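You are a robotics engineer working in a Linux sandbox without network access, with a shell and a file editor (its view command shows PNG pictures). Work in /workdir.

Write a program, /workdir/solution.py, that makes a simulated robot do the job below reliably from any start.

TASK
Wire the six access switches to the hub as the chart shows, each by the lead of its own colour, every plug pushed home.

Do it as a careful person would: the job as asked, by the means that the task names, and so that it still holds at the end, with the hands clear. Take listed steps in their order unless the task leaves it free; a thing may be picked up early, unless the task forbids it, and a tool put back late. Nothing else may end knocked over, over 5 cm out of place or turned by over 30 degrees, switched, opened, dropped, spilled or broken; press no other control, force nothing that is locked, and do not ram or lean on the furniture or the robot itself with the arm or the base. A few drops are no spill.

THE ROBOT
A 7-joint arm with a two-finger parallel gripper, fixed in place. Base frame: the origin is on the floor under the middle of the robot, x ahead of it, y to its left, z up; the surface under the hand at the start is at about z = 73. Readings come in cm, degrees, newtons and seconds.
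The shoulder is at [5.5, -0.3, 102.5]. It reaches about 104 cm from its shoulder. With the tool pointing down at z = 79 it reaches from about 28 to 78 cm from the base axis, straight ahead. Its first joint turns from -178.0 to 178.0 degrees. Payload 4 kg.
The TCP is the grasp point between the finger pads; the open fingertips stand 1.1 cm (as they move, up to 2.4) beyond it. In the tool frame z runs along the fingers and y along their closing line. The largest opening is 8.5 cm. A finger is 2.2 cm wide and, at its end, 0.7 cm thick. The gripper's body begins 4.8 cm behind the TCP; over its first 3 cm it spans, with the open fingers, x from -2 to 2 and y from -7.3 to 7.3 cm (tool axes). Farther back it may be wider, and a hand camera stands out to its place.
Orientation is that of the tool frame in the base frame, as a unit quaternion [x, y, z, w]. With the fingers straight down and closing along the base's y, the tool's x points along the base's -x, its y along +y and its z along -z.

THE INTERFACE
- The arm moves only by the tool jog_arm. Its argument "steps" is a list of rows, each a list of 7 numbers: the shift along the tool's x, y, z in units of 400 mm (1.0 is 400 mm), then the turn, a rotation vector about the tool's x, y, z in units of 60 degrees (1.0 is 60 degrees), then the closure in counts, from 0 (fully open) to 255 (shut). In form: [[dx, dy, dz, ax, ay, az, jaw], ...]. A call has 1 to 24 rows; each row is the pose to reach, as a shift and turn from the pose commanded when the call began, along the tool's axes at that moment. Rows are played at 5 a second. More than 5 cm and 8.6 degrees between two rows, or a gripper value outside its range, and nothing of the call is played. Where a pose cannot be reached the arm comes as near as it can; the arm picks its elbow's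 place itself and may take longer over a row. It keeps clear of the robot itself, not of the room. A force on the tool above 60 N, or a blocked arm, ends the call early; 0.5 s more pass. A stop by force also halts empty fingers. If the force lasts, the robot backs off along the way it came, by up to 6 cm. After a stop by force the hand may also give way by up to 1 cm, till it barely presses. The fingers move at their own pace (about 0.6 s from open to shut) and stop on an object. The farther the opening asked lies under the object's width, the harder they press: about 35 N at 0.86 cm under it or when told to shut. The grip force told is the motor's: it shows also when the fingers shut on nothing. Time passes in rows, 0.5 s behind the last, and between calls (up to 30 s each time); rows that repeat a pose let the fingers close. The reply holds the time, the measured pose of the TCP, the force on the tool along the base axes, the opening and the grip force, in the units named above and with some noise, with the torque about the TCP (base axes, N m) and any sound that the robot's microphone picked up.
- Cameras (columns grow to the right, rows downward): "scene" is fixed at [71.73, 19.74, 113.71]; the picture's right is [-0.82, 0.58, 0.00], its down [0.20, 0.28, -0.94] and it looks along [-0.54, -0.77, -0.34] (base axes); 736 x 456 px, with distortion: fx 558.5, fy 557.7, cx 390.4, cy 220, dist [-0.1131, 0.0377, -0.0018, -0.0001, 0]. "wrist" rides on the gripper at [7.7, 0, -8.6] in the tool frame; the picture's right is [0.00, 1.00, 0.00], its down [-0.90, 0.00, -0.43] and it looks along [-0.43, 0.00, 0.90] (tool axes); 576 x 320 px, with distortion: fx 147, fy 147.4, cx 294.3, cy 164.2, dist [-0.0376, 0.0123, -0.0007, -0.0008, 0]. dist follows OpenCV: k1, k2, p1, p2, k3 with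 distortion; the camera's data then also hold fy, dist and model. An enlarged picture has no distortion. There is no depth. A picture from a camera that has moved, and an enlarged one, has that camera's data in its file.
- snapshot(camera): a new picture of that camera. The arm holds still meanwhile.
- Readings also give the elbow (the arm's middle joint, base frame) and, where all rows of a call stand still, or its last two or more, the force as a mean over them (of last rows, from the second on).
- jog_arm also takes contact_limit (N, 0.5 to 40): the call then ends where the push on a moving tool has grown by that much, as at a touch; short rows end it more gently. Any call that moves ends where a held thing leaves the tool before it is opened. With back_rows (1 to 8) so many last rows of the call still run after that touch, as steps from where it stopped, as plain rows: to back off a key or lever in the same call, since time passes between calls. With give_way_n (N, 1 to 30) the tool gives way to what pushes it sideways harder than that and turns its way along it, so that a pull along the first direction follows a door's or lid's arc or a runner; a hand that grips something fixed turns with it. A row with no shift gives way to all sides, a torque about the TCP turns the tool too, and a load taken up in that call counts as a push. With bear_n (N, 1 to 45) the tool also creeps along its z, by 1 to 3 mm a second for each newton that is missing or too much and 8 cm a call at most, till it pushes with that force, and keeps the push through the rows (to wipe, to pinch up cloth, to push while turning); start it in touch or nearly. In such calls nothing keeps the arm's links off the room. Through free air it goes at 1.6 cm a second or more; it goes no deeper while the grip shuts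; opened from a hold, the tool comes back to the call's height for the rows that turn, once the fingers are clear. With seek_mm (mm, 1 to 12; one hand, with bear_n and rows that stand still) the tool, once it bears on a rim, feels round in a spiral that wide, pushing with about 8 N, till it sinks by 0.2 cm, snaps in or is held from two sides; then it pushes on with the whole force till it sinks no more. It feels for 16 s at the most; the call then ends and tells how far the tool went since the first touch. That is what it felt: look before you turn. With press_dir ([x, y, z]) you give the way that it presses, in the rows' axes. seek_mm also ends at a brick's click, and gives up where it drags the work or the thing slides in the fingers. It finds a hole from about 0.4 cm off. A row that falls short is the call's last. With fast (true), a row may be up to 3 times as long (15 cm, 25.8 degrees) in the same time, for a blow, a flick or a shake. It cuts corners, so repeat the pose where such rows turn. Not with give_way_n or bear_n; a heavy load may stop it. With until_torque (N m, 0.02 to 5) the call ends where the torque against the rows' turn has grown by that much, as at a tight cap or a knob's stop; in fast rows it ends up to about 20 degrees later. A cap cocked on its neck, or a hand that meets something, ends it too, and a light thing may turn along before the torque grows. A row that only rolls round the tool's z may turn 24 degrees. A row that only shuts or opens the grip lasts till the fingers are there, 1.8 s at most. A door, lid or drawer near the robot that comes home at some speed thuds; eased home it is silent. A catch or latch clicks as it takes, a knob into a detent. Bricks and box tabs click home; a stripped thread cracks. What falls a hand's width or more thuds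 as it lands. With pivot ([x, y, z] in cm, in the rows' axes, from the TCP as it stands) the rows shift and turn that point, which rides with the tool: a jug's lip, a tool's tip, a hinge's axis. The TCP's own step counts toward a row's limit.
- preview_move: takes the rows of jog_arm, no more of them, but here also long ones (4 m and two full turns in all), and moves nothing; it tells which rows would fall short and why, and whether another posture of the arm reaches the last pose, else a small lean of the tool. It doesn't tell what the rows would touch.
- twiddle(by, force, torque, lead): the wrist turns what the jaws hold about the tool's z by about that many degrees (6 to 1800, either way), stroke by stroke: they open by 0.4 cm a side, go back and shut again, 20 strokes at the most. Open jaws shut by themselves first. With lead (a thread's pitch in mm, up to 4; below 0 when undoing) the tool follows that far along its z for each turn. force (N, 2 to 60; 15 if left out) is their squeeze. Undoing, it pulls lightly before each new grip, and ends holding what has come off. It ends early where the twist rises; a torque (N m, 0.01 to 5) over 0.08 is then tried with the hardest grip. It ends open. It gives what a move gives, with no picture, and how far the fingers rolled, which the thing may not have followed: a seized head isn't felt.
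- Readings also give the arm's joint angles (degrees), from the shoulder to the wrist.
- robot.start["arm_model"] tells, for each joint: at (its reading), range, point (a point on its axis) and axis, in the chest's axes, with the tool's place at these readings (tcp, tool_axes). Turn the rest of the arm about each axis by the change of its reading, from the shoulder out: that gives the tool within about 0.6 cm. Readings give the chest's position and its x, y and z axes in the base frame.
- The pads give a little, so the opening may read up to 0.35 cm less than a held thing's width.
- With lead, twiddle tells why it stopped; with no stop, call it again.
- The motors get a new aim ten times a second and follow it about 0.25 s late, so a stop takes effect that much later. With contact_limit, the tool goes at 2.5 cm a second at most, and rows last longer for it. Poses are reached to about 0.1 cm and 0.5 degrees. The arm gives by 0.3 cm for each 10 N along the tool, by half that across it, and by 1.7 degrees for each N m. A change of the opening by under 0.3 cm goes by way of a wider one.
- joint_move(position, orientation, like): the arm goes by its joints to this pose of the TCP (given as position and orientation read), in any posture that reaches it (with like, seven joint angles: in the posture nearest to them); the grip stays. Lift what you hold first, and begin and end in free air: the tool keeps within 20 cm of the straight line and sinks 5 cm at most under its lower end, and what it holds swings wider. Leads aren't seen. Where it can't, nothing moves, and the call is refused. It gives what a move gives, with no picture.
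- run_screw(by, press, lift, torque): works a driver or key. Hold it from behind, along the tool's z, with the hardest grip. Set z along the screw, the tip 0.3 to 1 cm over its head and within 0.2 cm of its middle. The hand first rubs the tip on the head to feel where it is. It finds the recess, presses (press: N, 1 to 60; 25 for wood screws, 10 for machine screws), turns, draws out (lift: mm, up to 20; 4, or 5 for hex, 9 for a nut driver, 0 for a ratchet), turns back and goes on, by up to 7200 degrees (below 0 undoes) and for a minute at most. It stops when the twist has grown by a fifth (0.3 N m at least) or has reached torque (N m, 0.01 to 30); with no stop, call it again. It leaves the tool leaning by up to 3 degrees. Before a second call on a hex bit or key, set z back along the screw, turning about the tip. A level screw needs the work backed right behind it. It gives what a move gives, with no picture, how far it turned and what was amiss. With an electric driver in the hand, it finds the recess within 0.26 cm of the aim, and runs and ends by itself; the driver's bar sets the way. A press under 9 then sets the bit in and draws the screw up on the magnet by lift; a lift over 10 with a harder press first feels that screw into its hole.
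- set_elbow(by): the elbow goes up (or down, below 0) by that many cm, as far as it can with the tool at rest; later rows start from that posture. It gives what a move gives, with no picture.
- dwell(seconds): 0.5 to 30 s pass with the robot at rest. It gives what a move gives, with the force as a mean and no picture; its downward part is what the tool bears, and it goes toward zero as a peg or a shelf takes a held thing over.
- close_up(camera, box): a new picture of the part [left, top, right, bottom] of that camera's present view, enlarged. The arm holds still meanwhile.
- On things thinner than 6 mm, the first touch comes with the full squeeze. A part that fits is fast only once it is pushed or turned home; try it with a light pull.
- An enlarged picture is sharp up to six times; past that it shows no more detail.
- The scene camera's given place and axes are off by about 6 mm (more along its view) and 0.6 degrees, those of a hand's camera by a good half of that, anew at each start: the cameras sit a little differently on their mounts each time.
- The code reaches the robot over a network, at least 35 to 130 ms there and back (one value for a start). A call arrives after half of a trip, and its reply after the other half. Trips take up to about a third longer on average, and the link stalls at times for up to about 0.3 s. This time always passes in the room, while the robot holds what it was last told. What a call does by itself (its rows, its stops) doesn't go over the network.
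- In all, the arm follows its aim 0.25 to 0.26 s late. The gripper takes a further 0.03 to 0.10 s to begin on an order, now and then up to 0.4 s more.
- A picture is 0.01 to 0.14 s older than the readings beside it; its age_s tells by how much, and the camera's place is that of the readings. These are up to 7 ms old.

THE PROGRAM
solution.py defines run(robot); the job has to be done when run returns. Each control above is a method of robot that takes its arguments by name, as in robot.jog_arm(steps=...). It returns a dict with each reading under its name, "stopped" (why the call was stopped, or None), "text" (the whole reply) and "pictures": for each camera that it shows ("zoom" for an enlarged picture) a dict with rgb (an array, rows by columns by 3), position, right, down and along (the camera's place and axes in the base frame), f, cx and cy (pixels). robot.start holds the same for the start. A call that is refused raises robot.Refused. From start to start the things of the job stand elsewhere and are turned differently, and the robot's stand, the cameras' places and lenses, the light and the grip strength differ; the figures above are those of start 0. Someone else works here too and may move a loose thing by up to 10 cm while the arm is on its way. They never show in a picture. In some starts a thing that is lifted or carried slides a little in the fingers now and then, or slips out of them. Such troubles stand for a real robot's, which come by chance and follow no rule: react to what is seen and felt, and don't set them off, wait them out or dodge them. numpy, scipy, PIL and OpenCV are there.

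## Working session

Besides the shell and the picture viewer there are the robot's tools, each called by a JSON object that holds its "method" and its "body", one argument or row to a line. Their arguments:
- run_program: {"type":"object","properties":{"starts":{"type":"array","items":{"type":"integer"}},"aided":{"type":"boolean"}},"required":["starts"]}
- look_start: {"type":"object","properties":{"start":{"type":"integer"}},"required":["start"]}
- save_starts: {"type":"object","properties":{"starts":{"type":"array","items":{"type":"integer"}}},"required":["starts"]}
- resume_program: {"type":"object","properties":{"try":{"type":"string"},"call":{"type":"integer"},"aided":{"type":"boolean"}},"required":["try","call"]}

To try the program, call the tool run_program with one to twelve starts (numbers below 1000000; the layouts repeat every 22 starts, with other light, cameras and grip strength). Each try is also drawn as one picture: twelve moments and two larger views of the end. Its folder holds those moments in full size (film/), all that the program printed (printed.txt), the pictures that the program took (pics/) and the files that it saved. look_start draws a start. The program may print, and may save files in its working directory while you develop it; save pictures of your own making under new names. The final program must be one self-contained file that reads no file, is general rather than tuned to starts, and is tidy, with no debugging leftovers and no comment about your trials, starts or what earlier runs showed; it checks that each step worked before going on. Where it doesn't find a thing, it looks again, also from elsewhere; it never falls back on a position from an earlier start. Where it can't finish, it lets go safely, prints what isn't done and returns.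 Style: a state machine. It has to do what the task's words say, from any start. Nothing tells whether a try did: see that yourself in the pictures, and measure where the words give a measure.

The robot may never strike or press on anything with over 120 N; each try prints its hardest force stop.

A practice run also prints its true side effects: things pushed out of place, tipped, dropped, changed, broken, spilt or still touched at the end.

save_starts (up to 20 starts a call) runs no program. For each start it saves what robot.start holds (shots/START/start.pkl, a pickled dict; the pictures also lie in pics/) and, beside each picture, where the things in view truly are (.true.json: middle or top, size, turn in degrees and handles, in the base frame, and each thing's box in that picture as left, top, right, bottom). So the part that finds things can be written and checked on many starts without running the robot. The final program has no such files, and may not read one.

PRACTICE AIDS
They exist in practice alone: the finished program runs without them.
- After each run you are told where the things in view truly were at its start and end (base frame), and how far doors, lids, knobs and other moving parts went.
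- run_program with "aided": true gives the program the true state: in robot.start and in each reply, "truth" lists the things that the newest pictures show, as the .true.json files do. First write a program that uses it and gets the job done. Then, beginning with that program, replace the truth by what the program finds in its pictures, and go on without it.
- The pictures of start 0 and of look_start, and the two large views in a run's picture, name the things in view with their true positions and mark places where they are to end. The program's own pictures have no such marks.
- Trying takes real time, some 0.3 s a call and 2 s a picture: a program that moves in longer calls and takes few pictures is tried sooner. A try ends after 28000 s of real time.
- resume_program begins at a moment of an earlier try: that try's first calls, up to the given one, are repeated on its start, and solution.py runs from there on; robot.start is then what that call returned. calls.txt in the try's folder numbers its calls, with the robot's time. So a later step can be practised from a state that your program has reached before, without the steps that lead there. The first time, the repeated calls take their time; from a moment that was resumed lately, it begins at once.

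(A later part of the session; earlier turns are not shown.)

{"method": "run_program", "body": {
  "starts": [62,68,110,144,169,166,160,132,26,36,39,41]
}}

```text
start 62: the program ran to its end; ended at 1749 s after 1385 calls; force stops 0; side effects: none; picture: runs/042_start62/film.png
truly, at the start (base frame, cm): red lead middle [51.0, -10.1, 73.3]; red plug middle [51.9, 13.2, 73.5], turned 161.0 degrees; red plug middle [50.4, -33.4, 73.5], turned 132.0 degrees; yellow lead middle [62.6, -24.9, 73.4]; yellow plug middle [60.6, -1.7, 73.5], turned 6.0 degrees; yellow plug middle [65.0, -47.8, 73.6], turned 178.0 degrees; green lead middle [43.1, -24.2, 73.3]; green plug middle [41.8, -0.9, 73.5], turned 16.0 degrees; green plug middle [44.4, -47.5, 73.5], turned 165.0 degrees; blue lead middle [57.0, -29.8, 73.3]; blue plug middle [52.4, -7.2, 73.5], turned 135.0 degrees; blue plug middle [59.4, -52.5, 73.5], turned -9.0 degrees; orange lead middle [47.5, -14.5, 73.3]; orange plug middle [47.8, 8.9, 73.5], turned 38.0 degrees; orange plug middle [47.2, -37.8, 73.5], turned 173.0 degrees; purple lead middle [58.5, -21.4, 73.4]
truly, at the end (base frame, cm): red lead middle [33.3, -4.9, 86.4]; red plug middle [37.5, 9.0, 76.2], turned 180.0 degrees; red plug middle [35.0, -16.9, 76.8], turned 51.0 degrees; yellow lead middle [37.2, -9.3, 82.2]; yellow plug middle [35.0, -23.7, 76.8], turned -61.0 degrees; yellow plug middle [37.5, 1.5, 76.2], turned -154.0 degrees; green lead middle [35.9, -17.0, 79.9]; green plug middle [37.5, -6.0, 76.2], turned 178.0 degrees; green plug middle [35.0, -13.5, 76.8], turned 56.0 degrees; blue lead middle [31.2, -27.6, 86.0]; blue plug middle [35.0, -20.3, 76.8], turned 129.0 degrees; blue plug middle [37.5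, -38.0, 76.2], turned 13.0 degrees; orange lead middle [30.3, -36.9, 85.3]; orange plug middle [35.0, -30.5, 76.8], turned 117.0 degrees; orange plug middle [37.5, -45.5, 76.2], turned 27.0 degrees; purple lead middle [32.1, -38.9, 85.3]
purple lead: there is no room for the fingers
yellow lead: the plug did not go in
All six leads are plugged in.

start 68: the program ran to its end; ended at 1548 s after 1234 calls; force stops 0; side effects: none; picture: runs/042_start68/film.png
truly, at the start (base frame, cm): red lead middle [26.2, -53.9, 73.3]; red plug middle [43.0, -37.7, 73.5], turned 110.0 degrees; red plug middle [9.6, -70.3, 73.5], turned 119.0 degrees; yellow lead middle [27.8, -67.7, 73.3]; yellow plug middle [43.1, -50.1, 73.5], turned -40.0 degrees; yellow plug middle [12.7, -85.4, 73.5], turned 140.0 degrees; green lead middle [21.2, -48.5, 73.4]; green plug middle [35.4, -30.2, 73.5], turned -45.0 degrees; green plug middle [9.1, -68.4, 73.5], turned 147.0 degrees; blue lead middle [8.8, -63.2, 73.8]; blue plug middle [23.7, -71.6, 73.9], turned 11.0 degrees; blue plug middle [-7.7, -74.6, 73.5], turned -37.0 degrees; orange lead middle [22.7, -52.2, 73.3]; orange plug middle [39.9, -36.3, 73.5], turned 54.0 degrees; orange plug middle [5.6, -68.0, 73.5], turned 124.0 degrees; purple lead middle [28.2, -57.5, 73.3]
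truly, at the end (base frame, cm): red lead middle [20.2, -34.3, 86.5]; red plug middle [32.9, -27.2, 76.2], turned 133.0 degrees; red plug middle [12.8, -43.8, 76.8], turned 17.0 degrees; yellow lead middle [18.1, -44.7, 82.3]; yellow plug middle [27.5, -32.6, 76.2], turned -97.0 degrees; yellow plug middle [8.0, -48.6, 76.8], turned 66.0 degrees; green lead middle [13.7, -44.2, 80.5]; green plug middle [22.3, -37.8, 76.2], turned 145.0 degrees; green plug middle [15.2, -41.4, 76.8], turned -9.0 degrees; blue lead middle [1.6, -48.9, 85.5]; blue plug middle [10.4, -46.2, 76.8], turned -6.0 degrees; blue plug middle [-0.4, -60.5, 76.2], turned 71.0 degrees; orange lead middle [0.1, -55.4, 81.0]; orange plug middle [3.2, -53.4, 76.8], turned 53.0 degrees; orange plug middle [-5.7, -65.8, 76.2], turned 2.0 degrees; purple lead middle [-2.2, -59.4, 78.8]
blue lead: there is no room for the fingers
All six leads are plugged in.

start 110: the program ran to its end; ended at 1180 s after 958 calls; force stops 0; side effects: none; picture: runs/042_start110/film.png
truly, at the start (base frame, cm): red lead middle [34.8, -52.7, 73.3]; red plug middle [51.7, -36.5, 73.5], turned 94.0 degrees; red plug middle [18.0, -68.9, 73.5], turned 115.0 degrees; yellow lead middle [37.9, -63.2, 73.3]; yellow plug middle [53.5, -45.8, 73.5], turned -42.0 degrees; yellow plug middle [22.1, -80.4, 73.5], turned 135.0 degrees; green lead middle [25.2, -55.2, 73.3]; green plug middle [42.0, -39.3, 73.5], turned -53.0 degrees; green plug middle [11.2, -73.7, 73.5], turned 102.0 degrees; blue lead middle [16.4, -61.4, 73.4]; blue plug middle [35.7, -48.6, 73.5], turned -66.0 degrees; blue plug middle [-1.0, -76.9, 73.5], turned 133.0 degrees; orange lead middle [28.6, -45.0, 73.3]; orange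 plug middle [45.0, -28.3, 73.5], turned 58.0 degrees; orange plug middle [12.3, -61.7, 73.5], turned 126.0 degrees; purple lead middle [41.8, -56.9, 73.3]
truly, at the end (base frame, cm): red lead middle [29.4, -29.1, 84.9]; red plug middle [43.5, -23.7, 76.2], turned 104.0 degrees; red plug middle [23.4, -40.2, 76.8], turned 52.0 degrees; yellow lead middle [26.3, -38.8, 80.3]; yellow plug middle [38.2, -29.0, 76.2], turned 117.0 degrees; yellow plug middle [18.6, -45.1, 76.8], turned 19.0 degrees; green lead middle [23.6, -39.5, 79.8]; green plug middle [32.9, -34.3, 76.2], turned 164.0 degrees; green plug middle [25.8, -37.9, 76.8], turned -6.0 degrees; blue lead middle [11.0, -45.9, 85.5]; blue plug middle [21.0, -42.6, 76.8], turned 141.0 degrees; blue plug middle [10.2, -56.9, 76.2], turned -15.0 degrees; orange lead middle [12.0, -55.1, 78.2]; orange plug middle [13.8, -49.9, 76.8], turned 67.0 degrees; orange plug middle [5.0, -62.2, 76.2], turned 3.0 degrees; purple lead middle [8.7, -56.0, 81.2]
All six leads are plugged in.
The plug in hub socket 3 is not seen to be home.

start 144: the program ran to its end; ended at 2378 s after 1807 calls; force stops 0; side effects: none; picture: runs/042_start144/film.png
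truly, at the start (base frame, cm): red lead middle [51.9, -28.3, 73.7]; red plug middle [45.8, -5.8, 73.6], turned 20.0 degrees; red plug middle [55.4, -51.3, 73.5], turned -170.0 degrees; yellow lead middle [61.9, -18.3, 73.3]; yellow plug middle [62.6, 5.1, 73.5], turned -1.0 degrees; yellow plug middle [61.2, -41.6, 73.5], turned 178.0 degrees; green lead middle [42.7, -30.3, 73.3]; green plug middle [43.0, -7.0, 73.5], turned 15.0 degrees; green plug middle [42.4, -53.7, 73.5], turned 156.0 degrees; blue lead middle [48.8, -38.7, 73.3]; blue plug middle [53.3, -15.9, 73.5], turned 9.0 degrees; blue plug middle [44.3, -61.6, 73.5], turned 77.0 degrees; orange lead middle [49.0, -20.5, 73.5]; orange plug middle [49.4, 2.5, 73.5], turned 171.0 degrees; orange plug middle [55.0, -42.8, 73.5], turned 20.0 degrees; purple lead middle [56.9, -19.2, 73.3]
truly, at the end (base frame, cm): red lead middle [37.5, -10.5, 79.6]; red plug middle [37.5, 4.0, 76.2], turned 30.0 degrees; red plug middle [35.0, -21.9, 76.8], turned -175.0 degrees; yellow lead middle [34.2, -19.2, 82.3]; yellow plug middle [37.5, -3.5, 76.2], turned -174.0 degrees; yellow plug middle [35.0, -28.7, 76.8], turned 111.0 degrees; green lead middle [30.9, -16.5, 86.2]; green plug middle [37.5, -11.0, 76.2], turned 177.0 degrees; green plug middle [35.0, -18.5, 76.8], turned 63.0 degrees; blue lead middle [36.8, -32.7, 78.3]; blue plug middle [35.0, -25.3, 76.8], turned 167.0 degrees; blue plug middle [37.5, -43.0, 76.2], turned 13.0 degrees; orange lead middle [36.0, -36.8, 78.3]; orange plug middle [35.0, -35.5, 76.8], turned -14.0 degrees; orange plug middle [37.5, -50.5, 76.2], turned 33.0 degrees; purple lead middle [31.4, -44.1, 83.5]
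red lead: there is no room for the fingers
red lead: there is no room for the fingers
orange lead: the plug did not go in
orange lead: the plug did not go in
orange lead: the plug did not go in
orange lead: the plug did not go in
All six leads are plugged in.

start 169: the program ran to its end; ended at 1624 s after 1252 calls; force stops 0; side effects: none; picture: runs/042_start169/film.png
truly, at the start (base frame, cm): red lead middle [38.7, -20.3, 74.3]; red plug middle [55.7, -31.0, 73.5], turned -86.0 degrees; red plug middle [30.4, -2.2, 68.8], turned 51.0 degrees; yellow lead middle [28.1, -62.2, 73.3]; yellow plug middle [45.6, -46.7, 73.5], turned -48.0 degrees; yellow plug middle [10.5, -77.5, 73.5], turned 131.0 degrees; green lead middle [18.3, -46.2, 74.6]; green plug middle [14.5, -26.6, 73.9], turned 32.0 degrees; green plug middle [7.4, -65.0, 73.5], turned 138.0 degrees; blue lead middle [26.6, -55.4, 73.3]; blue plug middle [38.9, -36.1, 73.5], turned 156.0 degrees; blue plug middle [10.6, -72.3, 73.5], turned 90.0 degrees; orange lead middle [31.7, -38.5, 73.3]; orange plug middle [46.5, -20.4, 73.5], turned 131.0 degrees; orange plug middle [16.9, -56.5, 73.5], turned 129.0 degrees; purple lead middle [32.7, -47.1, 73.5]
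truly, at the end (base frame, cm): red lead middle [30.9, -25.5, 84.3]; red plug middle [43.5, -16.6, 76.2], turned -90.0 degrees; red plug middle [23.4, -33.2, 76.8], turned 106.0 degrees; yellow lead middle [24.7, -28.1, 85.6]; yellow plug middle [38.2, -21.9, 76.2], turned 132.0 degrees; yellow plug middle [18.6, -38.0, 76.8], turned -4.0 degrees; green lead middle [29.7, -29.9, 79.7]; green plug middle [32.9, -27.2, 76.2], turned 27.0 degrees; green plug middle [25.8, -30.8, 76.8], turned -69.0 degrees; blue lead middle [17.0, -39.0, 80.2]; blue plug middle [21.0, -35.6, 76.8], turned 100.0 degrees; blue plug middle [10.3, -49.9, 76.2], turned -8.0 degrees; orange lead middle [5.3, -43.0, 82.7]; orange plug middle [13.8, -42.8, 76.8], turned 74.0 degrees; orange plug middle [5.0, -55.2, 76.2], turned -16.0 degrees; purple lead middle [6.0, -46.7, 85.3]
blue lead: the plug did not go in
All six leads are plugged in.

start 166: the program ran to its end; ended at 2398 s after 1869 calls; force stops 0; side effects: none; picture: runs/042_start166/film.png
truly, at the start (base frame, cm): red lead middle [51.9, -28.3, 73.7]; red plug middle [45.8, -5.8, 73.6], turned 20.0 degrees; red plug middle [55.4, -51.3, 73.5], turned -170.0 degrees; yellow lead middle [61.9, -18.3, 73.3]; yellow plug middle [62.6, 5.1, 73.5], turned -1.0 degrees; yellow plug middle [61.2, -41.6, 73.5], turned 178.0 degrees; green lead middle [42.7, -30.3, 73.3]; green plug middle [43.0, -7.0, 73.5], turned 15.0 degrees; green plug middle [42.4, -53.7, 73.5], turned 156.0 degrees; blue lead middle [48.8, -38.7, 73.3]; blue plug middle [53.3, -15.9, 73.5], turned 9.0 degrees; blue plug middle [44.3, -61.6, 73.5], turned 77.0 degrees; orange lead middle [49.0, -20.5, 73.5]; orange plug middle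 [49.4, 2.5, 73.5], turned 171.0 degrees; orange plug middle [55.0, -42.8, 73.5], turned 20.0 degrees; purple lead middle [56.9, -19.2, 73.3]
truly, at the end (base frame, cm): red lead middle [38.3, -10.6, 79.5]; red plug middle [37.5, 4.0, 76.2], turned 32.0 degrees; red plug middle [35.0, -21.9, 76.8], turned -149.0 degrees; yellow lead middle [34.2, -19.1, 81.9]; yellow plug middle [37.5, -3.5, 76.2], turned -172.0 degrees; yellow plug middle [35.0, -28.7, 76.8], turned 98.0 degrees; green lead middle [30.4, -16.9, 85.6]; green plug middle [37.5, -11.0, 76.2], turned -178.0 degrees; green plug middle [35.0, -18.5, 76.8], turned 68.0 degrees; blue lead middle [37.8, -32.5, 77.3]; blue plug middle [35.0, -25.3, 76.8], turned -179.0 degrees; blue plug middle [37.5, -43.0, 76.2], turned 21.0 degrees; orange lead middle [36.2, -36.5, 78.7]; orange plug middle [35.0, -35.5, 76.8], turned -43.0 degrees; orange plug middle [37.5, -50.5, 76.2], turned 39.0 degrees; purple lead middle [36.8, -43.9, 79.6]
purple lead: there is no way to stand over its socket
purple lead: there is no room for the fingers
orange lead: the plug did not go in
purple lead: there is no room for the fingers
purple lead: there is no room for the fingers
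purple lead: there is no room for the fingers
orange lead: the plug did not go in
orange lead: the plug did not go in
All six leads are plugged in.

start 160: the program ran to its end; ended at 1106 s after 870 calls; force stops 0; side effects: none; picture: runs/042_start160/film.png
truly, at the start (base frame, cm): red lead middle [49.8, -32.8, 73.5]; red plug middle [50.4, -9.5, 73.5], turned -174.0 degrees; red plug middle [46.8, -55.9, 73.5], turned -14.0 degrees; yellow lead middle [62.8, -25.5, 73.3]; yellow plug middle [59.8, -2.3, 73.5], turned 8.0 degrees; yellow plug middle [65.6, -48.6, 73.5], turned -173.0 degrees; green lead middle [42.4, -26.3, 73.3]; green plug middle [41.5, -3.0, 73.5], turned 15.0 degrees; green plug middle [43.3, -49.6, 73.5], turned 165.0 degrees; blue lead middle [49.5, -44.2, 73.3]; blue plug middle [51.9, -21.0, 73.5], turned 141.0 degrees; blue plug middle [46.8, -67.4, 73.5], turned 3.0 degrees; orange lead middle [47.8, -24.8, 73.3]; orange plug middle [48.9, -1.6, 73.5], turned -1.0 degrees; orange plug middle [47.4, -48.0, 73.5], turned 177.0 degrees; purple lead middle [56.4, -41.5, 73.3]
truly, at the end (base frame, cm): red lead middle [31.3, -13.7, 84.6]; red plug middle [37.5, -1.0, 76.2], turned 84.0 degrees; red plug middle [35.0, -26.9, 76.8], turned 84.0 degrees; yellow lead middle [32.5, -22.1, 85.8]; yellow plug middle [37.5, -8.5, 76.2], turned -172.0 degrees; yellow plug middle [35.0, -33.7, 76.8], turned 49.0 degrees; green lead middle [32.6, -22.0, 87.1]; green plug middle [37.5, -16.0, 76.2], turned 178.0 degrees; green plug middle [35.0, -23.5, 76.8], turned 176.0 degrees; blue lead middle [31.0, -38.7, 86.1]; blue plug middle [35.0, -30.3, 76.8], turned 139.0 degrees; blue plug middle [37.5, -48.0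, 76.2], turned 29.0 degrees; orange lead middle [30.4, -47.1, 85.7]; orange plug middle [35.0, -40.5, 76.8], turned 104.0 degrees; orange plug middle [37.5, -55.5, 76.2], turned 43.0 degrees; purple lead middle [32.3, -49.1, 85.2]
All six leads are plugged in.

start 132: the program ran to its end; ended at 1274 s after 1019 calls; force stops 0; side effects: none; picture: runs/042_start132/film.png
truly, at the start (base frame, cm): red lead middle [34.8, -52.7, 73.3]; red plug middle [51.7, -36.5, 73.5], turned 94.0 degrees; red plug middle [18.0, -68.9, 73.5], turned 115.0 degrees; yellow lead middle [37.9, -63.2, 73.3]; yellow plug middle [53.5, -45.8, 73.5], turned -42.0 degrees; yellow plug middle [22.1, -80.4, 73.5], turned 135.0 degrees; green lead middle [25.2, -55.2, 73.3]; green plug middle [42.0, -39.3, 73.5], turned -53.0 degrees; green plug middle [11.2, -73.7, 73.5], turned 102.0 degrees; blue lead middle [16.4, -61.4, 73.4]; blue plug middle [35.7, -48.6, 73.5], turned -66.0 degrees; blue plug middle [-1.0, -76.9, 73.5], turned 133.0 degrees; orange lead middle [28.6, -45.0, 73.3]; orange plug middle [45.0, -28.3, 73.5], turned 58.0 degrees; orange plug middle [12.3, -61.7, 73.5], turned 126.0 degrees; purple lead middle [41.8, -56.9, 73.3]
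truly, at the end (base frame, cm): red lead middle [29.2, -28.8, 84.4]; red plug middle [43.5, -23.7, 76.2], turned 106.0 degrees; red plug middle [23.4, -40.2, 76.8], turned 52.0 degrees; yellow lead middle [27.0, -38.2, 80.3]; yellow plug middle [38.2, -29.0, 76.2], turned 116.0 degrees; yellow plug middle [18.6, -45.1, 76.8], turned 27.0 degrees; green lead middle [23.6, -39.4, 80.0]; green plug middle [32.9, -34.3, 76.2], turned 162.0 degrees; green plug middle [25.8, -37.8, 76.8], turned -7.0 degrees; blue lead middle [10.7, -45.7, 85.0]; blue plug middle [21.0, -42.7, 76.8], turned 135.0 degrees; blue plug middle [10.2, -56.9, 76.2], turned -4.0 degrees; orange lead middle [10.6, -52.8, 79.2]; orange plug middle [13.8, -49.9, 76.8], turned 54.0 degrees; orange plug middle [5.0, -62.2, 76.2], turned 2.0 degrees; purple lead middle [8.8, -55.8, 81.9]
All six leads are plugged in.
The plug in hub socket 3 is not seen to be home.

start 26: the program ran to its end; ended at 1432 s after 1166 calls; force stops 0; side effects: none; picture: runs/042_start26/film.png
truly, at the start (base frame, cm): red lead middle [34.4, -53.2, 73.5]; red plug middle [51.0, -37.0, 73.5], turned 125.0 degrees; red plug middle [19.5, -71.0, 73.5], turned -42.0 degrees; yellow lead middle [43.2, -65.3, 73.3]; yellow plug middle [60.7, -49.8, 73.5], turned -48.0 degrees; yellow plug middle [25.6, -80.6, 73.5], turned 131.0 degrees; green lead middle [32.8, -50.9, 73.3]; green plug middle [49.7, -34.8, 73.5], turned -27.0 degrees; green plug middle [15.8, -66.9, 73.5], turned 104.0 degrees; blue lead middle [29.2, -60.9, 73.6]; blue plug middle [48.2, -47.6, 73.5], turned 129.0 degrees; blue plug middle [12.4, -76.8, 73.5], turned -37.0 degrees; orange lead middle [42.5, -49.4, 73.3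]; orange plug middle [61.5, -35.9, 73.5], turned 124.0 degrees; orange plug middle [23.6, -63.0, 73.5], turned 119.0 degrees; purple lead middle [45.9, -52.3, 73.4]
truly, at the end (base frame, cm): red lead middle [37.2, -30.1, 85.8]; red plug middle [50.6, -23.7, 76.2], turned 79.0 degrees; red plug middle [30.5, -40.2, 76.8], turned 74.0 degrees; yellow lead middle [32.4, -35.0, 86.1]; yellow plug middle [45.3, -29.0, 76.2], turned 97.0 degrees; yellow plug middle [25.7, -45.0, 76.7], turned 29.0 degrees; green lead middle [32.4, -39.3, 78.9]; green plug middle [40.0, -34.3, 76.2], turned 88.0 degrees; green plug middle [32.9, -37.8, 76.8], turned 74.0 degrees; blue lead middle [19.5, -46.1, 86.2]; blue plug middle [28.1, -42.6, 76.8], turned -13.0 degrees; blue plug middle [17.3, -56.9, 76.2], turned 82.0 degrees; orange lead middle [18.0, -51.8, 81.0]; orange plug middle [20.9, -49.8, 76.8], turned 33.0 degrees; orange plug middle [12.1, -62.2, 76.2], turned 6.0 degrees; purple lead middle [15.6, -55.7, 79.0]
red lead: something is in the fingers' way
All six leads are plugged in.
The plug in hub socket 2 is not seen to be home.

start 36: the program ran to its end; ended at 1221 s after 1006 calls; force stops 0; side effects: none; picture: runs/042_start36/film.png
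truly, at the start (base frame, cm): red lead middle [28.1, -52.0, 73.3]; red plug middle [45.0, -36.0, 73.5], turned 33.0 degrees; red plug middle [11.1, -68.0, 73.5], turned 123.0 degrees; yellow lead middle [24.7, -68.6, 73.3]; yellow plug middle [41.6, -52.4, 73.5], turned -46.0 degrees; yellow plug middle [7.8, -84.6, 73.5], turned 133.0 degrees; green lead middle [16.8, -55.1, 73.3]; green plug middle [31.2, -36.7, 73.5], turned -23.0 degrees; green plug middle [2.6, -73.5, 73.5], turned 35.0 degrees; blue lead middle [20.6, -61.9, 73.3]; blue plug middle [37.0, -45.3, 73.5], turned 61.0 degrees; blue plug middle [4.1, -78.4, 73.5], turned -34.0 degrees; orange lead middle [28.8, -47.3, 73.5]; orange plug middle [44.0, -29.9, 73.5], turned -46.0 degrees; orange plug middle [19.5, -68.0, 73.5], turned 172.0 degrees; purple lead middle [28.4, -60.7, 73.3]
truly, at the end (base frame, cm): red lead middle [24.1, -31.1, 86.8]; red plug middle [36.4, -23.7, 76.2], turned 138.0 degrees; red plug middle [16.3, -40.2, 76.8], turned -18.0 degrees; yellow lead middle [22.4, -38.7, 79.4]; yellow plug middle [31.1, -29.0, 76.2], turned 146.0 degrees; yellow plug middle [11.5, -45.0, 76.8], turned 0.0 degrees; green lead middle [17.8, -41.1, 79.5]; green plug middle [25.8, -34.3, 76.2], turned 141.0 degrees; green plug middle [18.8, -37.9, 76.8], turned 3.0 degrees; blue lead middle [8.2, -44.8, 81.9]; blue plug middle [13.9, -42.6, 76.8], turned 85.0 degrees; blue plug middle [3.2, -56.9, 76.2], turned -12.0 degrees; orange lead middle [-1.8, -50.5, 83.7]; orange plug middle [6.7, -49.8, 76.8], turned 51.0 degrees; orange plug middle [-2.1, -62.2, 76.2], turned 7.0 degrees; purple lead middle [-2.3, -53.3, 84.0]
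orange lead: there is no room for the fingers
All six leads are plugged in.

start 39: the program ran to its end; ended at 1043 s after 836 calls; force stops 0; side effects: none; picture: runs/042_start39/film.png
truly, at the start (base frame, cm): red lead middle [48.9, -16.8, 73.3]; red plug middle [50.6, 6.5, 73.5], turned 150.0 degrees; red plug middle [47.2, -40.1, 73.5], turned 144.0 degrees; yellow lead middle [60.4, -19.7, 73.3]; yellow plug middle [60.5, 3.7, 73.5], turned 0.0 degrees; yellow plug middle [60.2, -43.0, 73.5], turned 179.0 degrees; green lead middle [42.4, -22.1, 73.3]; green plug middle [42.7, 1.2, 73.5], turned 12.0 degrees; green plug middle [42.0, -45.5, 73.5], turned 161.0 degrees; blue lead middle [50.7, -25.0, 73.3]; blue plug middle [53.4, -1.8, 73.5], turned 101.0 degrees; blue plug middle [48.0, -48.2, 73.5], turned 4.0 degrees; orange lead middle [47.6, -4.6, 73.3]; orange plug middle [48.0, 18.7, 73.5], turned 165.0 degrees; orange plug middle [46.4, -27.9, 73.5], turned 163.0 degrees; purple lead middle [56.7, -26.7, 73.3]
truly, at the end (base frame, cm): red lead middle [32.8, 0.3, 85.9]; red plug middle [37.5, 14.0, 76.2], turned -178.0 degrees; red plug middle [35.0, -11.9, 76.8], turned -6.0 degrees; yellow lead middle [35.8, -8.1, 80.4]; yellow plug middle [37.5, 6.5, 76.2], turned -173.0 degrees; yellow plug middle [35.0, -18.7, 76.8], turned 53.0 degrees; green lead middle [32.5, -6.3, 87.5]; green plug middle [37.5, -1.0, 76.2], turned -169.0 degrees; green plug middle [35.0, -8.5, 76.8], turned 61.0 degrees; blue lead middle [31.0, -24.0, 86.3]; blue plug middle [35.0, -15.3, 76.8], turned 135.0 degrees; blue plug middle [37.5, -33.0, 76.2], turned 9.0 degrees; orange lead middle [31.0, -31.4, 86.1]; orange plug middle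 [35.0, -25.5, 76.8], turned 102.0 degrees; orange plug middle [37.5, -40.5, 76.2], turned 19.0 degrees; purple lead middle [32.6, -34.0, 85.6]
All six leads are plugged in.

start 41: the program ran to its end; ended at 1250 s after 971 calls; force stops 0; side effects: none; picture: runs/042_start41/film.png
truly, at the start (base frame, cm): red lead middle [39.1, -40.1, 73.3]; red plug middle [52.7, -21.1, 73.5], turned 136.0 degrees; red plug middle [23.2, -56.9, 73.5], turned -22.0 degrees; yellow lead middle [34.5, -64.1, 73.3]; yellow plug middle [50.8, -47.4, 73.5], turned -44.0 degrees; yellow plug middle [18.0, -80.7, 73.5], turned 134.0 degrees; green lead middle [28.5, -44.0, 73.3]; green plug middle [44.9, -27.3, 73.5], turned -32.0 degrees; green plug middle [12.2, -60.7, 73.5], turned 117.0 degrees; blue lead middle [24.0, -63.4, 73.3]; blue plug middle [40.5, -46.9, 73.5], turned 130.0 degrees; blue plug middle [7.6, -79.9, 73.5], turned -37.0 degrees; orange lead middle [30.3, -52.8, 73.6]; orange plug middle [50.8, -50.6, 73.7], turned 164.0 degrees; orange plug middle [13.4, -67.3, 73.5], turned 134.0 degrees; purple lead middle [38.9, -52.5, 73.3]
truly, at the end (base frame, cm): red lead middle [30.2, -29.8, 85.8]; red plug middle [43.5, -23.7, 76.2], turned 109.0 degrees; red plug middle [23.4, -40.2, 76.8], turned 35.0 degrees; yellow lead middle [28.3, -38.3, 79.0]; yellow plug middle [38.2, -29.0, 76.2], turned -90.0 degrees; yellow plug middle [18.6, -45.0, 76.8], turned -125.0 degrees; green lead middle [25.6, -35.6, 87.5]; green plug middle [32.9, -34.3, 76.2], turned 125.0 degrees; green plug middle [25.8, -37.8, 76.8], turned 162.0 degrees; blue lead middle [12.8, -46.9, 87.3]; blue plug middle [21.0, -42.6, 76.8], turned 130.0 degrees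; blue plug middle [10.3, -56.9, 76.2], turned -7.0 degrees; orange lead middle [5.8, -50.6, 84.9]; orange plug middle [13.8, -49.8, 76.8], turned 95.0 degrees; orange plug middle [5.0, -62.2, 76.2], turned 1.0 degrees; purple lead middle [8.8, -55.7, 81.8]
orange lead: there is no room for the fingers
All six leads are plugged in.
```

```bash
cd /workdir && ls && for r in 042_start62 042_start68; do grep "^chart \[" runs/$r/log.txt | tail -3; done; grep -c SNAGGED runs/042_*/log.txt
```

```text
at.py
base.py
build.sh
cal0.pkl
cam.py
camstats.npy
dev.py
e.py
e1.py
e10.py
e2.py
e3.py
e4.py
e5.py
e6.py
e7.py
e8.py
e9.py
ed.py
final.py
holds.pkl
kin.py
lab.py
lc.sh
lg.sh
loose.npy
mkfinal.py
mkholds.py
mkres.py
mont.py
old
pics
pm.py
res.py
runs
shots
solution.py
src
start0
sv.py
t1.py
t10.py
t11.py
t12.py
t13.py
t14.py
t15.py
t16.py
t17.py
t18.py
t19.py
t2.py
t20.py
t21.py
t22.py
t23.py
t24.py
t25.py
t26.py
t27.py
t28.py
t29.py
t3.py
t30.py
t31.py
t32.py
t33.py
t34.py
t35.py
t36.py
t37.py
t38.py
t39.py
t4.py
t40.py
t41.py
t42.py
t5.py
t6.py
t7.py
t8.py
t9.py
tight.npy
v
w1.py
chart [62.58697228253438, -21.79916421472448, 74.03473567644005, -91.85650022475946]
chart [63.98177460573472, -21.65025364240391, 73.9730027879143, -95.07369513311153]
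chart [62.95509447430521, -21.255355077092513, 73.96358220019286, -92.45090090762399]
chart [35.517275526783834, -64.63220880843198, 73.9839522747456, -141.94375496910266]
chart [35.5173686675703, -64.46165586990503, 74.01124227183458, -142.11986029588516]
chart [35.057971183189025, -64.20224012985143, 73.97609267915823, -142.64261483406747]
runs/042_start110/log.txt:0
runs/042_start132/log.txt:0
runs/042_start144/log.txt:0
runs/042_start160/log.txt:0
runs/042_start166/log.txt:0
runs/042_start169/log.txt:0
runs/042_start26/log.txt:0
runs/042_start36/log.txt:0
runs/042_start39/log.txt:0
runs/042_start41/log.txt:0
runs/042_start62/log.txt:0
runs/042_start68/log.txt:1
```

```bash
cd /workdir && cat lc.sh && ./lc.sh 042_start144 | grep -v "^  freeing" | cut -c1-200 | head -150
```

```text
#!/bin/bash
# lc.sh RUN [width]: compact log, one line a survey
grep -E "^(survey|chosen|PRINT|TRAVEL|lay|berth|push|pinched|shallow|released|inspect|seat|unplug|SNAG|EXC|REFUSED|home|calib)" /workdir/runs/$1/log.txt | awk '/^survey/{printf "\n%s: ", $2; next} {printf "%s | ", $0}' | sed -E 's/berth lean/BL/g; s/cost ([0-9.]*) \[[^]]*\]//g; s/\[[ 0-9.e-]*\] \[[ 0-9.e-]*\] //g; s/array//g; s/stopped in row/row/g; s/the force on the tool changed by as much as was asked; the commanded pose now lies on the row.s line, as far along as the tool got/LIMIT/g; s/released \[[^]]*\] None/rel/g; s/heard: //g; s/(\.[0-9]{2})[0-9]{4,}/\1/g; s/chosen //g; s/ +/ /g' | cut -c1-${2:-300}; echo
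calib 57 0.01 0.02 [6 6 6 6 6 6 3 4 3 4 4 3] | 
1: PICK green [-17.9 8. 2.4] to 9 cost 0.07 tilt 50 | BL 0 tilt 39 | push 0.11 snap | push 0.03 snap | rel gap 2.77e-17 | 
2: PICK green [20.3 7.8 2.4] to 0 cost 0.07 tilt 50 | BL 0 tilt 39 | push 0.03 snap | rel gap 0.06 | 
3: PICK yellow [-30. 27.6 2.4] to 8 cost 0.07 tilt 50 | BL 0 tilt 40 | push 0.12 snap | push -0.04 snap | rel gap None | 
4: PICK yellow [ 6.8 24.2 2.8] to None cost 0.0 tilt 0 | shallow 1.07 | lay (([ 9. , 10. , 2.8]), 0) over -2.3 | 
5: PICK yellow [12. 11.8 2.8] to None cost 0.0 tilt 0 | shallow 1.07 | lay (([ 9. , 10. , 2.8]), 0) over -2.3 | 
6: PINCH yellow [7.4 9.8 2.6] to None cost 0.26 tilt 25 | pinched 0.29 | lay (([ 5.4, 10. , 2.8]), 0) over 0.3 | 
7: PINCH yellow [5.8 8.9 2.6] to None cost 0.79 tilt 25 | pinched 0.27 | lay (([ 2.7, 10. , 2.8]), 0) over 3.0 | 
8: PICK yellow [11.2 12.5 2.8] to None cost 0.0 tilt 0 | shallow 1.06 | lay (([ 9. , 10. , 2.8]), 0) over -2.3 | 
9: PICK yellow [13. 12.2 2.8] to None cost 0.0 tilt 0 | shallow 1.11 | lay (([ 9. , 10. , 2.8]), 0) over -2.3 | 
10: PINCH yellow [ 4.7 10. 2.6] to None cost 0.71 tilt 25 | pinched 0.29 | lay (([ 3.2, 10. , 2.8]), 0) over 2.5 | 
11: PICK yellow [13.5 11.5 2.8] to None cost 0.0 tilt 0 | shallow 1.1 | lay (([ 9. , 10. , 2.8]), 0) over -2.3 | 
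12: PICK yellow [12.3 10.9 2.4] to 3 cost 0.26 tilt 50 | BL 0 tilt 40 | push 0.0 snap | rel gap 0.06 | 
13: PICK red [-21. 10.9 2.8] to None cost 0.0 tilt 0 | shallow 1.04 | lay (([-21. , 18. , 2.8]), -180) over -2.3 | 
14: PICK red [-19.3 17.2 2.4] to 6 cost 0.67 tilt 50 | BL 0 tilt 41 | push 0.12 snap | push -0.03 snap | rel gap -0.03 | 
15: PICK red [ 6. 15.4 2.8] to None cost 1.79 tilt 0 | shallow 1.07 | lay (([ 3.7, 10.2, 2.7]), 20) over -3.0 | 
16: PICK red [ 5.7 11.1 2.4] to 1 cost 1.28 tilt 50 | PRINT red lead: there is no room for the fingers | 
17: PICK red [ 5.7 11.1 2.4] to 1 cost 1.45 tilt 50 | PRINT red lead: there is no room for the fingers | 
18: PINCH red [2.6 9.3 2.6] to None cost 0.32 tilt 25 | pinched 0.27 | lay (([-2.4, 8. , 2.8]), 20) over 2.5 | 
19: PINCH red [1.4 8.6 2.6] to None cost 0.53 tilt 25 | pinched 0.29 | lay (([-3.2, 7.7, 2.8]), 20) over 3.3 | 
20: PINCH red [-0.3 7.4 2.6] to None cost 1.13 tilt 25 | pinched 0.29 | lay (([-8.4, 8. , 2.8]), 0) over 5.1 | 
21: PICK red [ 1.6 12.3 2.5] to 1 cost 1.1 tilt 44 | BL 0 tilt 40 | push 0.03 snap | rel gap -0.05 | 
22: PICK blue [32.8 9.8 2.4] to 10 cost 0.07 tilt 50 | BL 20 tilt 39 | push -0.04 snap | rel gap -0.01 | 
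23: PICK blue [-7. 18.3 2.4] to 2 cost 0.32 tilt 50 | BL 0 tilt 40 | push 0.1 snap | push -0.05 snap | rel gap None | 
24: PICK purple [13.5 21.5 2.4] to 11 cost 0.07 tilt 50 | BL 50 tilt 40 | push -0.03 snap | rel gap -0.01 | 
25: PICK purple [-1.1 13.8 2.4] to 4 cost 0.07 tilt 50 | BL 0 tilt 39 | push -0.0 snap | rel gap 0.06 | 
26: PICK orange [11. 13.6 2.4] to 7 cost 1.87 tilt 50 | BL 30 tilt 40 | push 0.03 snap | rel gap -0.01 | 
27: PICK orange [-10.2 8. 2.4] to 5 cost 1.38 tilt 50 | BL 0 tilt 36 | push 0.35 | push 0.28 | BL 0 tilt 40 | push 0.33 | push 0.29 | BL 0 tilt 40 | push 0.34 | push 0.3 | PRINT orange lead: the plug 
28: PICK orange [-7.1 13.4 3.2] to 5 cost 0.0 tilt 34 | BL 0 tilt 40 | push 0.35 | push 0.16 | BL 0 tilt 40 | push 0.37 | push 0.17 | BL 0 tilt 39 | push 0.31 | push 0.3 | PRINT orange lead: the plug 
29: PICK orange [-5.6 13.6 2.4] to 5 cost 0.34 tilt 50 | BL 0 tilt 40 | push 0.34 | push 0.25 | BL 0 tilt 40 | push 0.34 | push 0.12 | BL 0 tilt 39 | push 0.26 | push 0.25 | PRINT orange lead: the plu
30: PICK orange [-5.8 13.7 2.4] to 5 cost 0.51 tilt 50 | BL 0 tilt 40 | push 0.48 | push 0.12 | BL 10 tilt 44 | push 0.51 | push 0.16 | BL 10 tilt 49 | push 0.61 | push 0.52 | PRINT orange lead: the p
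31: PICK orange [-5.7 13.6 2.4] to 5 cost 0.38 tilt 50 | BL 0 tilt 40 | push 0.49 | push -0.1 snap | rel gap -0.09 | 
32: inspect 0 35 {8: -0.02, 9: 0.0, 6: -0.04} | inspect 0 35 {0: 0.0, 1: -0.02, 2: 0.04, 3: 0.06, 5: 0.04} | inspect -30 35 {0: 0.0, 1: -0.02, 2: 0.04, 3: 0.06, 5: 0.04} | inspect 30 35 {0: 0.0, 1: -0
33: inspect 0 35 {8: -0.06, 9: -0.06, 6: -0.06} | inspect 0 35 {0: 0.04, 1: 0.04, 2: 0.08, 3: 0.08, 5: 0.08} | inspect -30 35 {0: 0.04, 1: 0.04, 2: 0.08, 3: 0.08, 5: 0.08} | inspect 45 35 {0: 0.04, 1:
```

```bash
cd /workdir && grep -v "^  freeing" runs/042_start144/log.txt | awk '/^survey 27/{f=1} /^survey 33/{f=0} f' | cut -c1-260 | head -150
```

```text
survey 27
STATE CHOOSE t=1682.2 real=2341
  rank orange 9.7 set()
  move orange 0.0 PICK (array([-12. ,   8. ,   0.5]), 165, 0) (3.6, 1.38, -2.3)
chosen PICK orange [-10.2   8.    2.4] to 5 cost 1.38 tilt 50
STATE PICK t=1682.2 real=2342
look 18 2 [-54.  67. -35.  41.  -5. 111. 127.]
refit [-0.02 -0.05  0.1 ] z 0.65 pitch -2.5 yaw 0.4 fit 0.92
regrasp (1.37, 3.6, 50)
down [-0.13 -0.03  0.01] w 3.57 3.6 [-0.5  0.  -0.8] False
hold tip [ 0.43 -0.52  0.28] tilt [-4.2  2.6] fit 0.67 w 1.12
STATE CARRY t=1707.6 real=2365
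berth lean 0 tilt 36 cost 0.25 [-35.  59.   1.  62.  18.  91.  32.]
STATE INSERT t=1722.4 real=2388
hold tip [-0.09  0.49  0.12] tilt [4.4 4.4] fit 0.97 w 1.12
dab 0 0 0.79 [-0.01 -0.06] [ 0.78 -0.94  2.77]
push 0.35 [ 0.05 -0.15] [ 0.05 -0.72 10.99] 
push 0.28 [ 0.12 -0.22] [ 0.13 -0.31 20.05] 
STATE CARRY t=1742.4 real=2440
berth lean 0 tilt 40 cost 0.32 [-34.  62.   2.  56.  18.  98.  34.]
STATE INSERT t=1746.5 real=2450
hold tip [-0.09  0.46 -0.01] tilt [4.  3.1] fit 1.0 w 1.09
dab 0 0 0.7 [ 0.04 -0.05] [-0.04  0.27  2.8 ]
push 0.33 [ 0.05 -0.12] [-0.23  0.28 10.96] 
push 0.29 [ 0.11 -0.17] [ 0.1   0.54 20.12] 
STATE CARRY t=1758.6 real=2480
berth lean 0 tilt 40 cost 0.29 [-34.  60.   2.  56.  19.  98.  33.]
STATE INSERT t=1761.9 real=2490
hold tip [-0.08  0.38 -0.08] tilt [3.  1.8] fit 1.0 w 1.09
dab 0 0 0.74 [-0.02 -0.05] [0.02 0.19 2.43]
push 0.34 [ 0.   -0.06] [-0.22  0.54 10.91] 
push 0.3 [ 0.11 -0.16] [-0.06  0.45 19.77] 
STATE CARRY t=1773.8 real=2518
PRINT orange lead: the plug did not go in
STATE PUT_DOWN t=1773.8 real=2518
lay (array([-7. , 13.1,  2.5]), 160) over -1.9
STATE SURVEY t=1797.0 real=2549
chart match 525 608 531
survey 28
STATE CHOOSE t=1811.8 real=2567
  rank orange 15.0 {4}
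  move orange 0.0 PICK (array([-8.4, 13.1,  0.9]), -166, -16) (2.5, 0.0, -2.3)
chosen PICK orange [-7.1 13.4  3.2] to 5 cost 0.0 tilt 34
STATE PICK t=1811.8 real=2567
look 8 2 [-47.  68. -35.  48.   6.  93. 128.]
refit [-0.   -0.01  0.03] z 0.96 pitch -17.7 yaw -0.1 fit 1.0
regrasp (0.0, 2.5, 33)
down [-0.02 -0.04  0.06] w 2.47 2.5 [ 0.1  0.2 -0.2] False
hold tip [ 0.03 -0.06 -0.  ] tilt [-0.1  0.4] fit 0.98 w 1.08
STATE CARRY t=1831.7 real=2583
berth lean 0 tilt 40 cost 0.22 [-34.  62.   1.  59.  20.  94.  30.]
STATE INSERT t=1841.6 real=2600
hold tip [0.09 0.05 0.12] tilt [0.2 0. ] fit 1.0 w 1.08
dab 0 0 0.77 [ 0.04 -0.05] [-0.44  0.13  2.37]
push 0.35 [ 0.03 -0.05] [-0.42  0.53 10.87] 
push 0.16 [ 0.14 -0.08] [-0.02  1.68 19.44] 
STATE CARRY t=1860.3 real=2641
berth lean 0 tilt 40 cost 0.25 [-34.  60.   0.  59.  21.  95.  29.]
STATE INSERT t=1863.7 real=2650
hold tip [-0.06 -0.04  0.15] tilt [-1.1  0.7] fit 1.0 w 1.08
dab 0 0 0.68 [ 0.03 -0.04] [ 0.12 -0.46  2.47]
push 0.37 [ 0.02 -0.06] [ 0.07  0.41 11.08] 
push 0.17 [ 0.1  -0.08] [-0.34  1.46 19.45] 
STATE CARRY t=1880.9 real=2687
berth lean 0 tilt 39 cost 0.32 [-34.  59.   1.  59.  20.  95.  31.]
STATE INSERT t=1884.2 real=2696
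hold tip [-0.16 -0.11  0.11] tilt [-2.6  0.3] fit 1.0 w 1.08
dab 0 0 0.75 [ 0.01 -0.06] [0.04 0.56 2.43]
push 0.31 [ 0.03 -0.05] [ 0.14  1.16 10.62] 
push 0.3 [ 0.06 -0.07] [-0.19  1.7  20.35] 
STATE CARRY t=1900.1 real=2731
PRINT orange lead: the plug did not go in
STATE PUT_DOWN t=1900.1 real=2731
lay (array([-7.4, 13.3,  2.5]), 160) over -2.4
STATE SURVEY t=1923.4 real=2761
chart match 529 608 538
survey 29
STATE CHOOSE t=1938.6 real=2781
  rank orange 19.7 {4}
  move orange 0.0 PICK (array([-7.3, 13. ,  0.5]), -162, 0) (2.5, 0.34, -2.3)
chosen PICK orange [-5.6 13.6  2.4] to 5 cost 0.34 tilt 50
STATE PICK t=1938.6 real=2781
look 8 2 [-49.  76. -24.  36.  -5. 112. 141.]
refit [ 0.02  0.05 -0.09] z 0.46 pitch 1.1 yaw 0.3 fit 1.0
regrasp (0.35, 2.5, 50)
down [0.15 0.14 0.02] w 2.48 2.5 [ 0.4 -0.3  1. ] True
hold tip [-0.14 -0.1  -0.01] tilt [-0.4  0.4] fit 0.99 w 1.06
STATE CARRY t=1958.2 real=2800
berth lean 0 tilt 40 cost 0.48 [-34.  62.   1.  59.  20.  94.  30.]
STATE INSERT t=1969.9 real=2824
hold tip [0.1  0.04 0.1 ] tilt [0.3 0. ] fit 0.89 w 1.06
dab 0 0 0.8 [ 0.04 -0.01] [-0.37  0.26  2.44]
push 0.34 [ 0.06 -0.06] [-0.6   1.35 10.9 ] 
push 0.25 [ 0.13 -0.04] [-0.57  1.73 19.79] 
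STATE CARRY t=1987.4 real=2863
berth lean 0 tilt 40 cost 0.45 [-33.  61.   2.  59.  20.  94.  30.]
STATE INSERT t=1990.7 real=2872
hold tip [ 0.04 -0.08  0.08] tilt [-0.4 -0.5] fit 0.95 w 1.06
dab 0 0 0.75 [-0.   -0.03] [ 0.48 -0.95  2.04]
push 0.34 [ 0.02 -0.01] [ 0.01 -0.04 10.88] 
push 0.12 [ 0.1  -0.05] [-0.13  1.13 19.21] 
STATE CARRY t=2005.5 real=2905
berth lean 0 tilt 39 cost 0.51 [-33.  59.   2.  60.  20.  94.  29.]
STATE INSERT t=2008.8 real=2914
hold tip [-0.14 -0.11  0.06] tilt [-2.3 -0.2] fit 0.98 w 1.06
dab 0 0 0.66 [-0.  0.] [0.09 0.41 2.37]
push 0.26 [ 0.07 -0.03] [-0.43  1.66 11.  ] 
push 0.25 [ 0.09 -0.04] [-0.35  2.48 19.92] 
STATE CARRY t=2022.4 real=2946
PRINT orange lead: the plug did not go in
STATE PUT_DOWN t=2022.4 real=2946
lay (array([-7.6, 13.4,  2.5]), 160) over -2.6
STATE SURVEY t=2045.8 real=2979
chart match 525 608 535
survey 30
STATE CHOOSE t=2061.6 real=2997
  rank orange 24.6 {4}
  move orange 3.0 PICK (array([-7.5, 13.1,  0.5]), -160, 0) (2.5, 0.51, -2.3)
  move orange 5.5 PICK (array([-7.5, 13.1,  0.5]), -160, 0) (2.3, 0.0, -2.3)
  move orange 3 PINCH False (2.2, 1.22, 6.3)
chosen PICK orange [-5.8 13.7  2.4] to 5 cost 0.51 tilt 50
STATE PICK t=2061.6 real=2997
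look 8 2 [-48.  77. -24.  33.  -4. 114. 143.]
refit [ 0.03  0.01 -0.07] z 0.48 pitch 1.1 yaw 0.6 fit 1.0
regrasp (0.56, 2.5, 50)
down [0.05 0.08 0.02] w 2.45 2.5 [-0.1  0.4  0.5] False
hold tip [-0.06 -0.09 -0.01] tilt [-0.2 -0. ] fit 0.97 w 1.08
STATE CARRY t=2081.5 real=3014
berth lean 0 tilt 40 cost 0.41 [-34.  62.   1.  59.  20.  93.  29.]
STATE INSERT t=2092.9 real=3037
hold tip [0.04 0.24 0.11] tilt [ 4.5 -0.3] fit 0.98 w 1.08
dab 0 0 0.93 [ 0.13 -0.03] [1.28 0.1  2.83]
push 0.48 [ 0.12 -0.04] [ 1.53  0.71 10.71] 
push 0.12 [ 0.1  -0.06] [ 0.51  1.5  19.01] 
STATE CARRY t=2105.3 real=3071
berth lean 10 tilt 44 cost 0.46 [-30.  61.  -0.  62.  27.  93.  32.]
STATE INSERT t=2109.5 real=3082
hold tip [-0.12  0.49  0.1 ] tilt [ 9.  -0.3] fit 0.92 w 1.08
dab 0 0 1.31 [ 0.02 -0.02] [-0.2   0.82  4.67]
dab 0.17 0 0.9 [ 0.34 -0.08] [1.93 0.6  2.86]
push 0.51 [ 0.25 -0.07] [ 1.86  1.52 11.18] 
push 0.16 [ 0.11 -0.09] [-0.79  2.47 18.81] 
STATE CARRY t=2136.3 real=3132
berth lean 10 tilt 49 cost 0.57 [-24.  64.  11.  59.  21.  96.  37.]
STATE INSERT t=2140.6 real=3141
hold tip [-0.22  0.31  0.05] tilt [ 5.5 -1. ] fit 0.95 w 1.08
dab 0 0 0.82 [-0.01 -0.03] [-0.1   0.16  2.77]
push 0.61 [-0.01 -0.08] [-0.84  1.6  12.2 ] 
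push 0.52 [ 0.1  -0.08] [-0.21  2.67 19.45] 
STATE CARRY t=2159.5 real=3176
```

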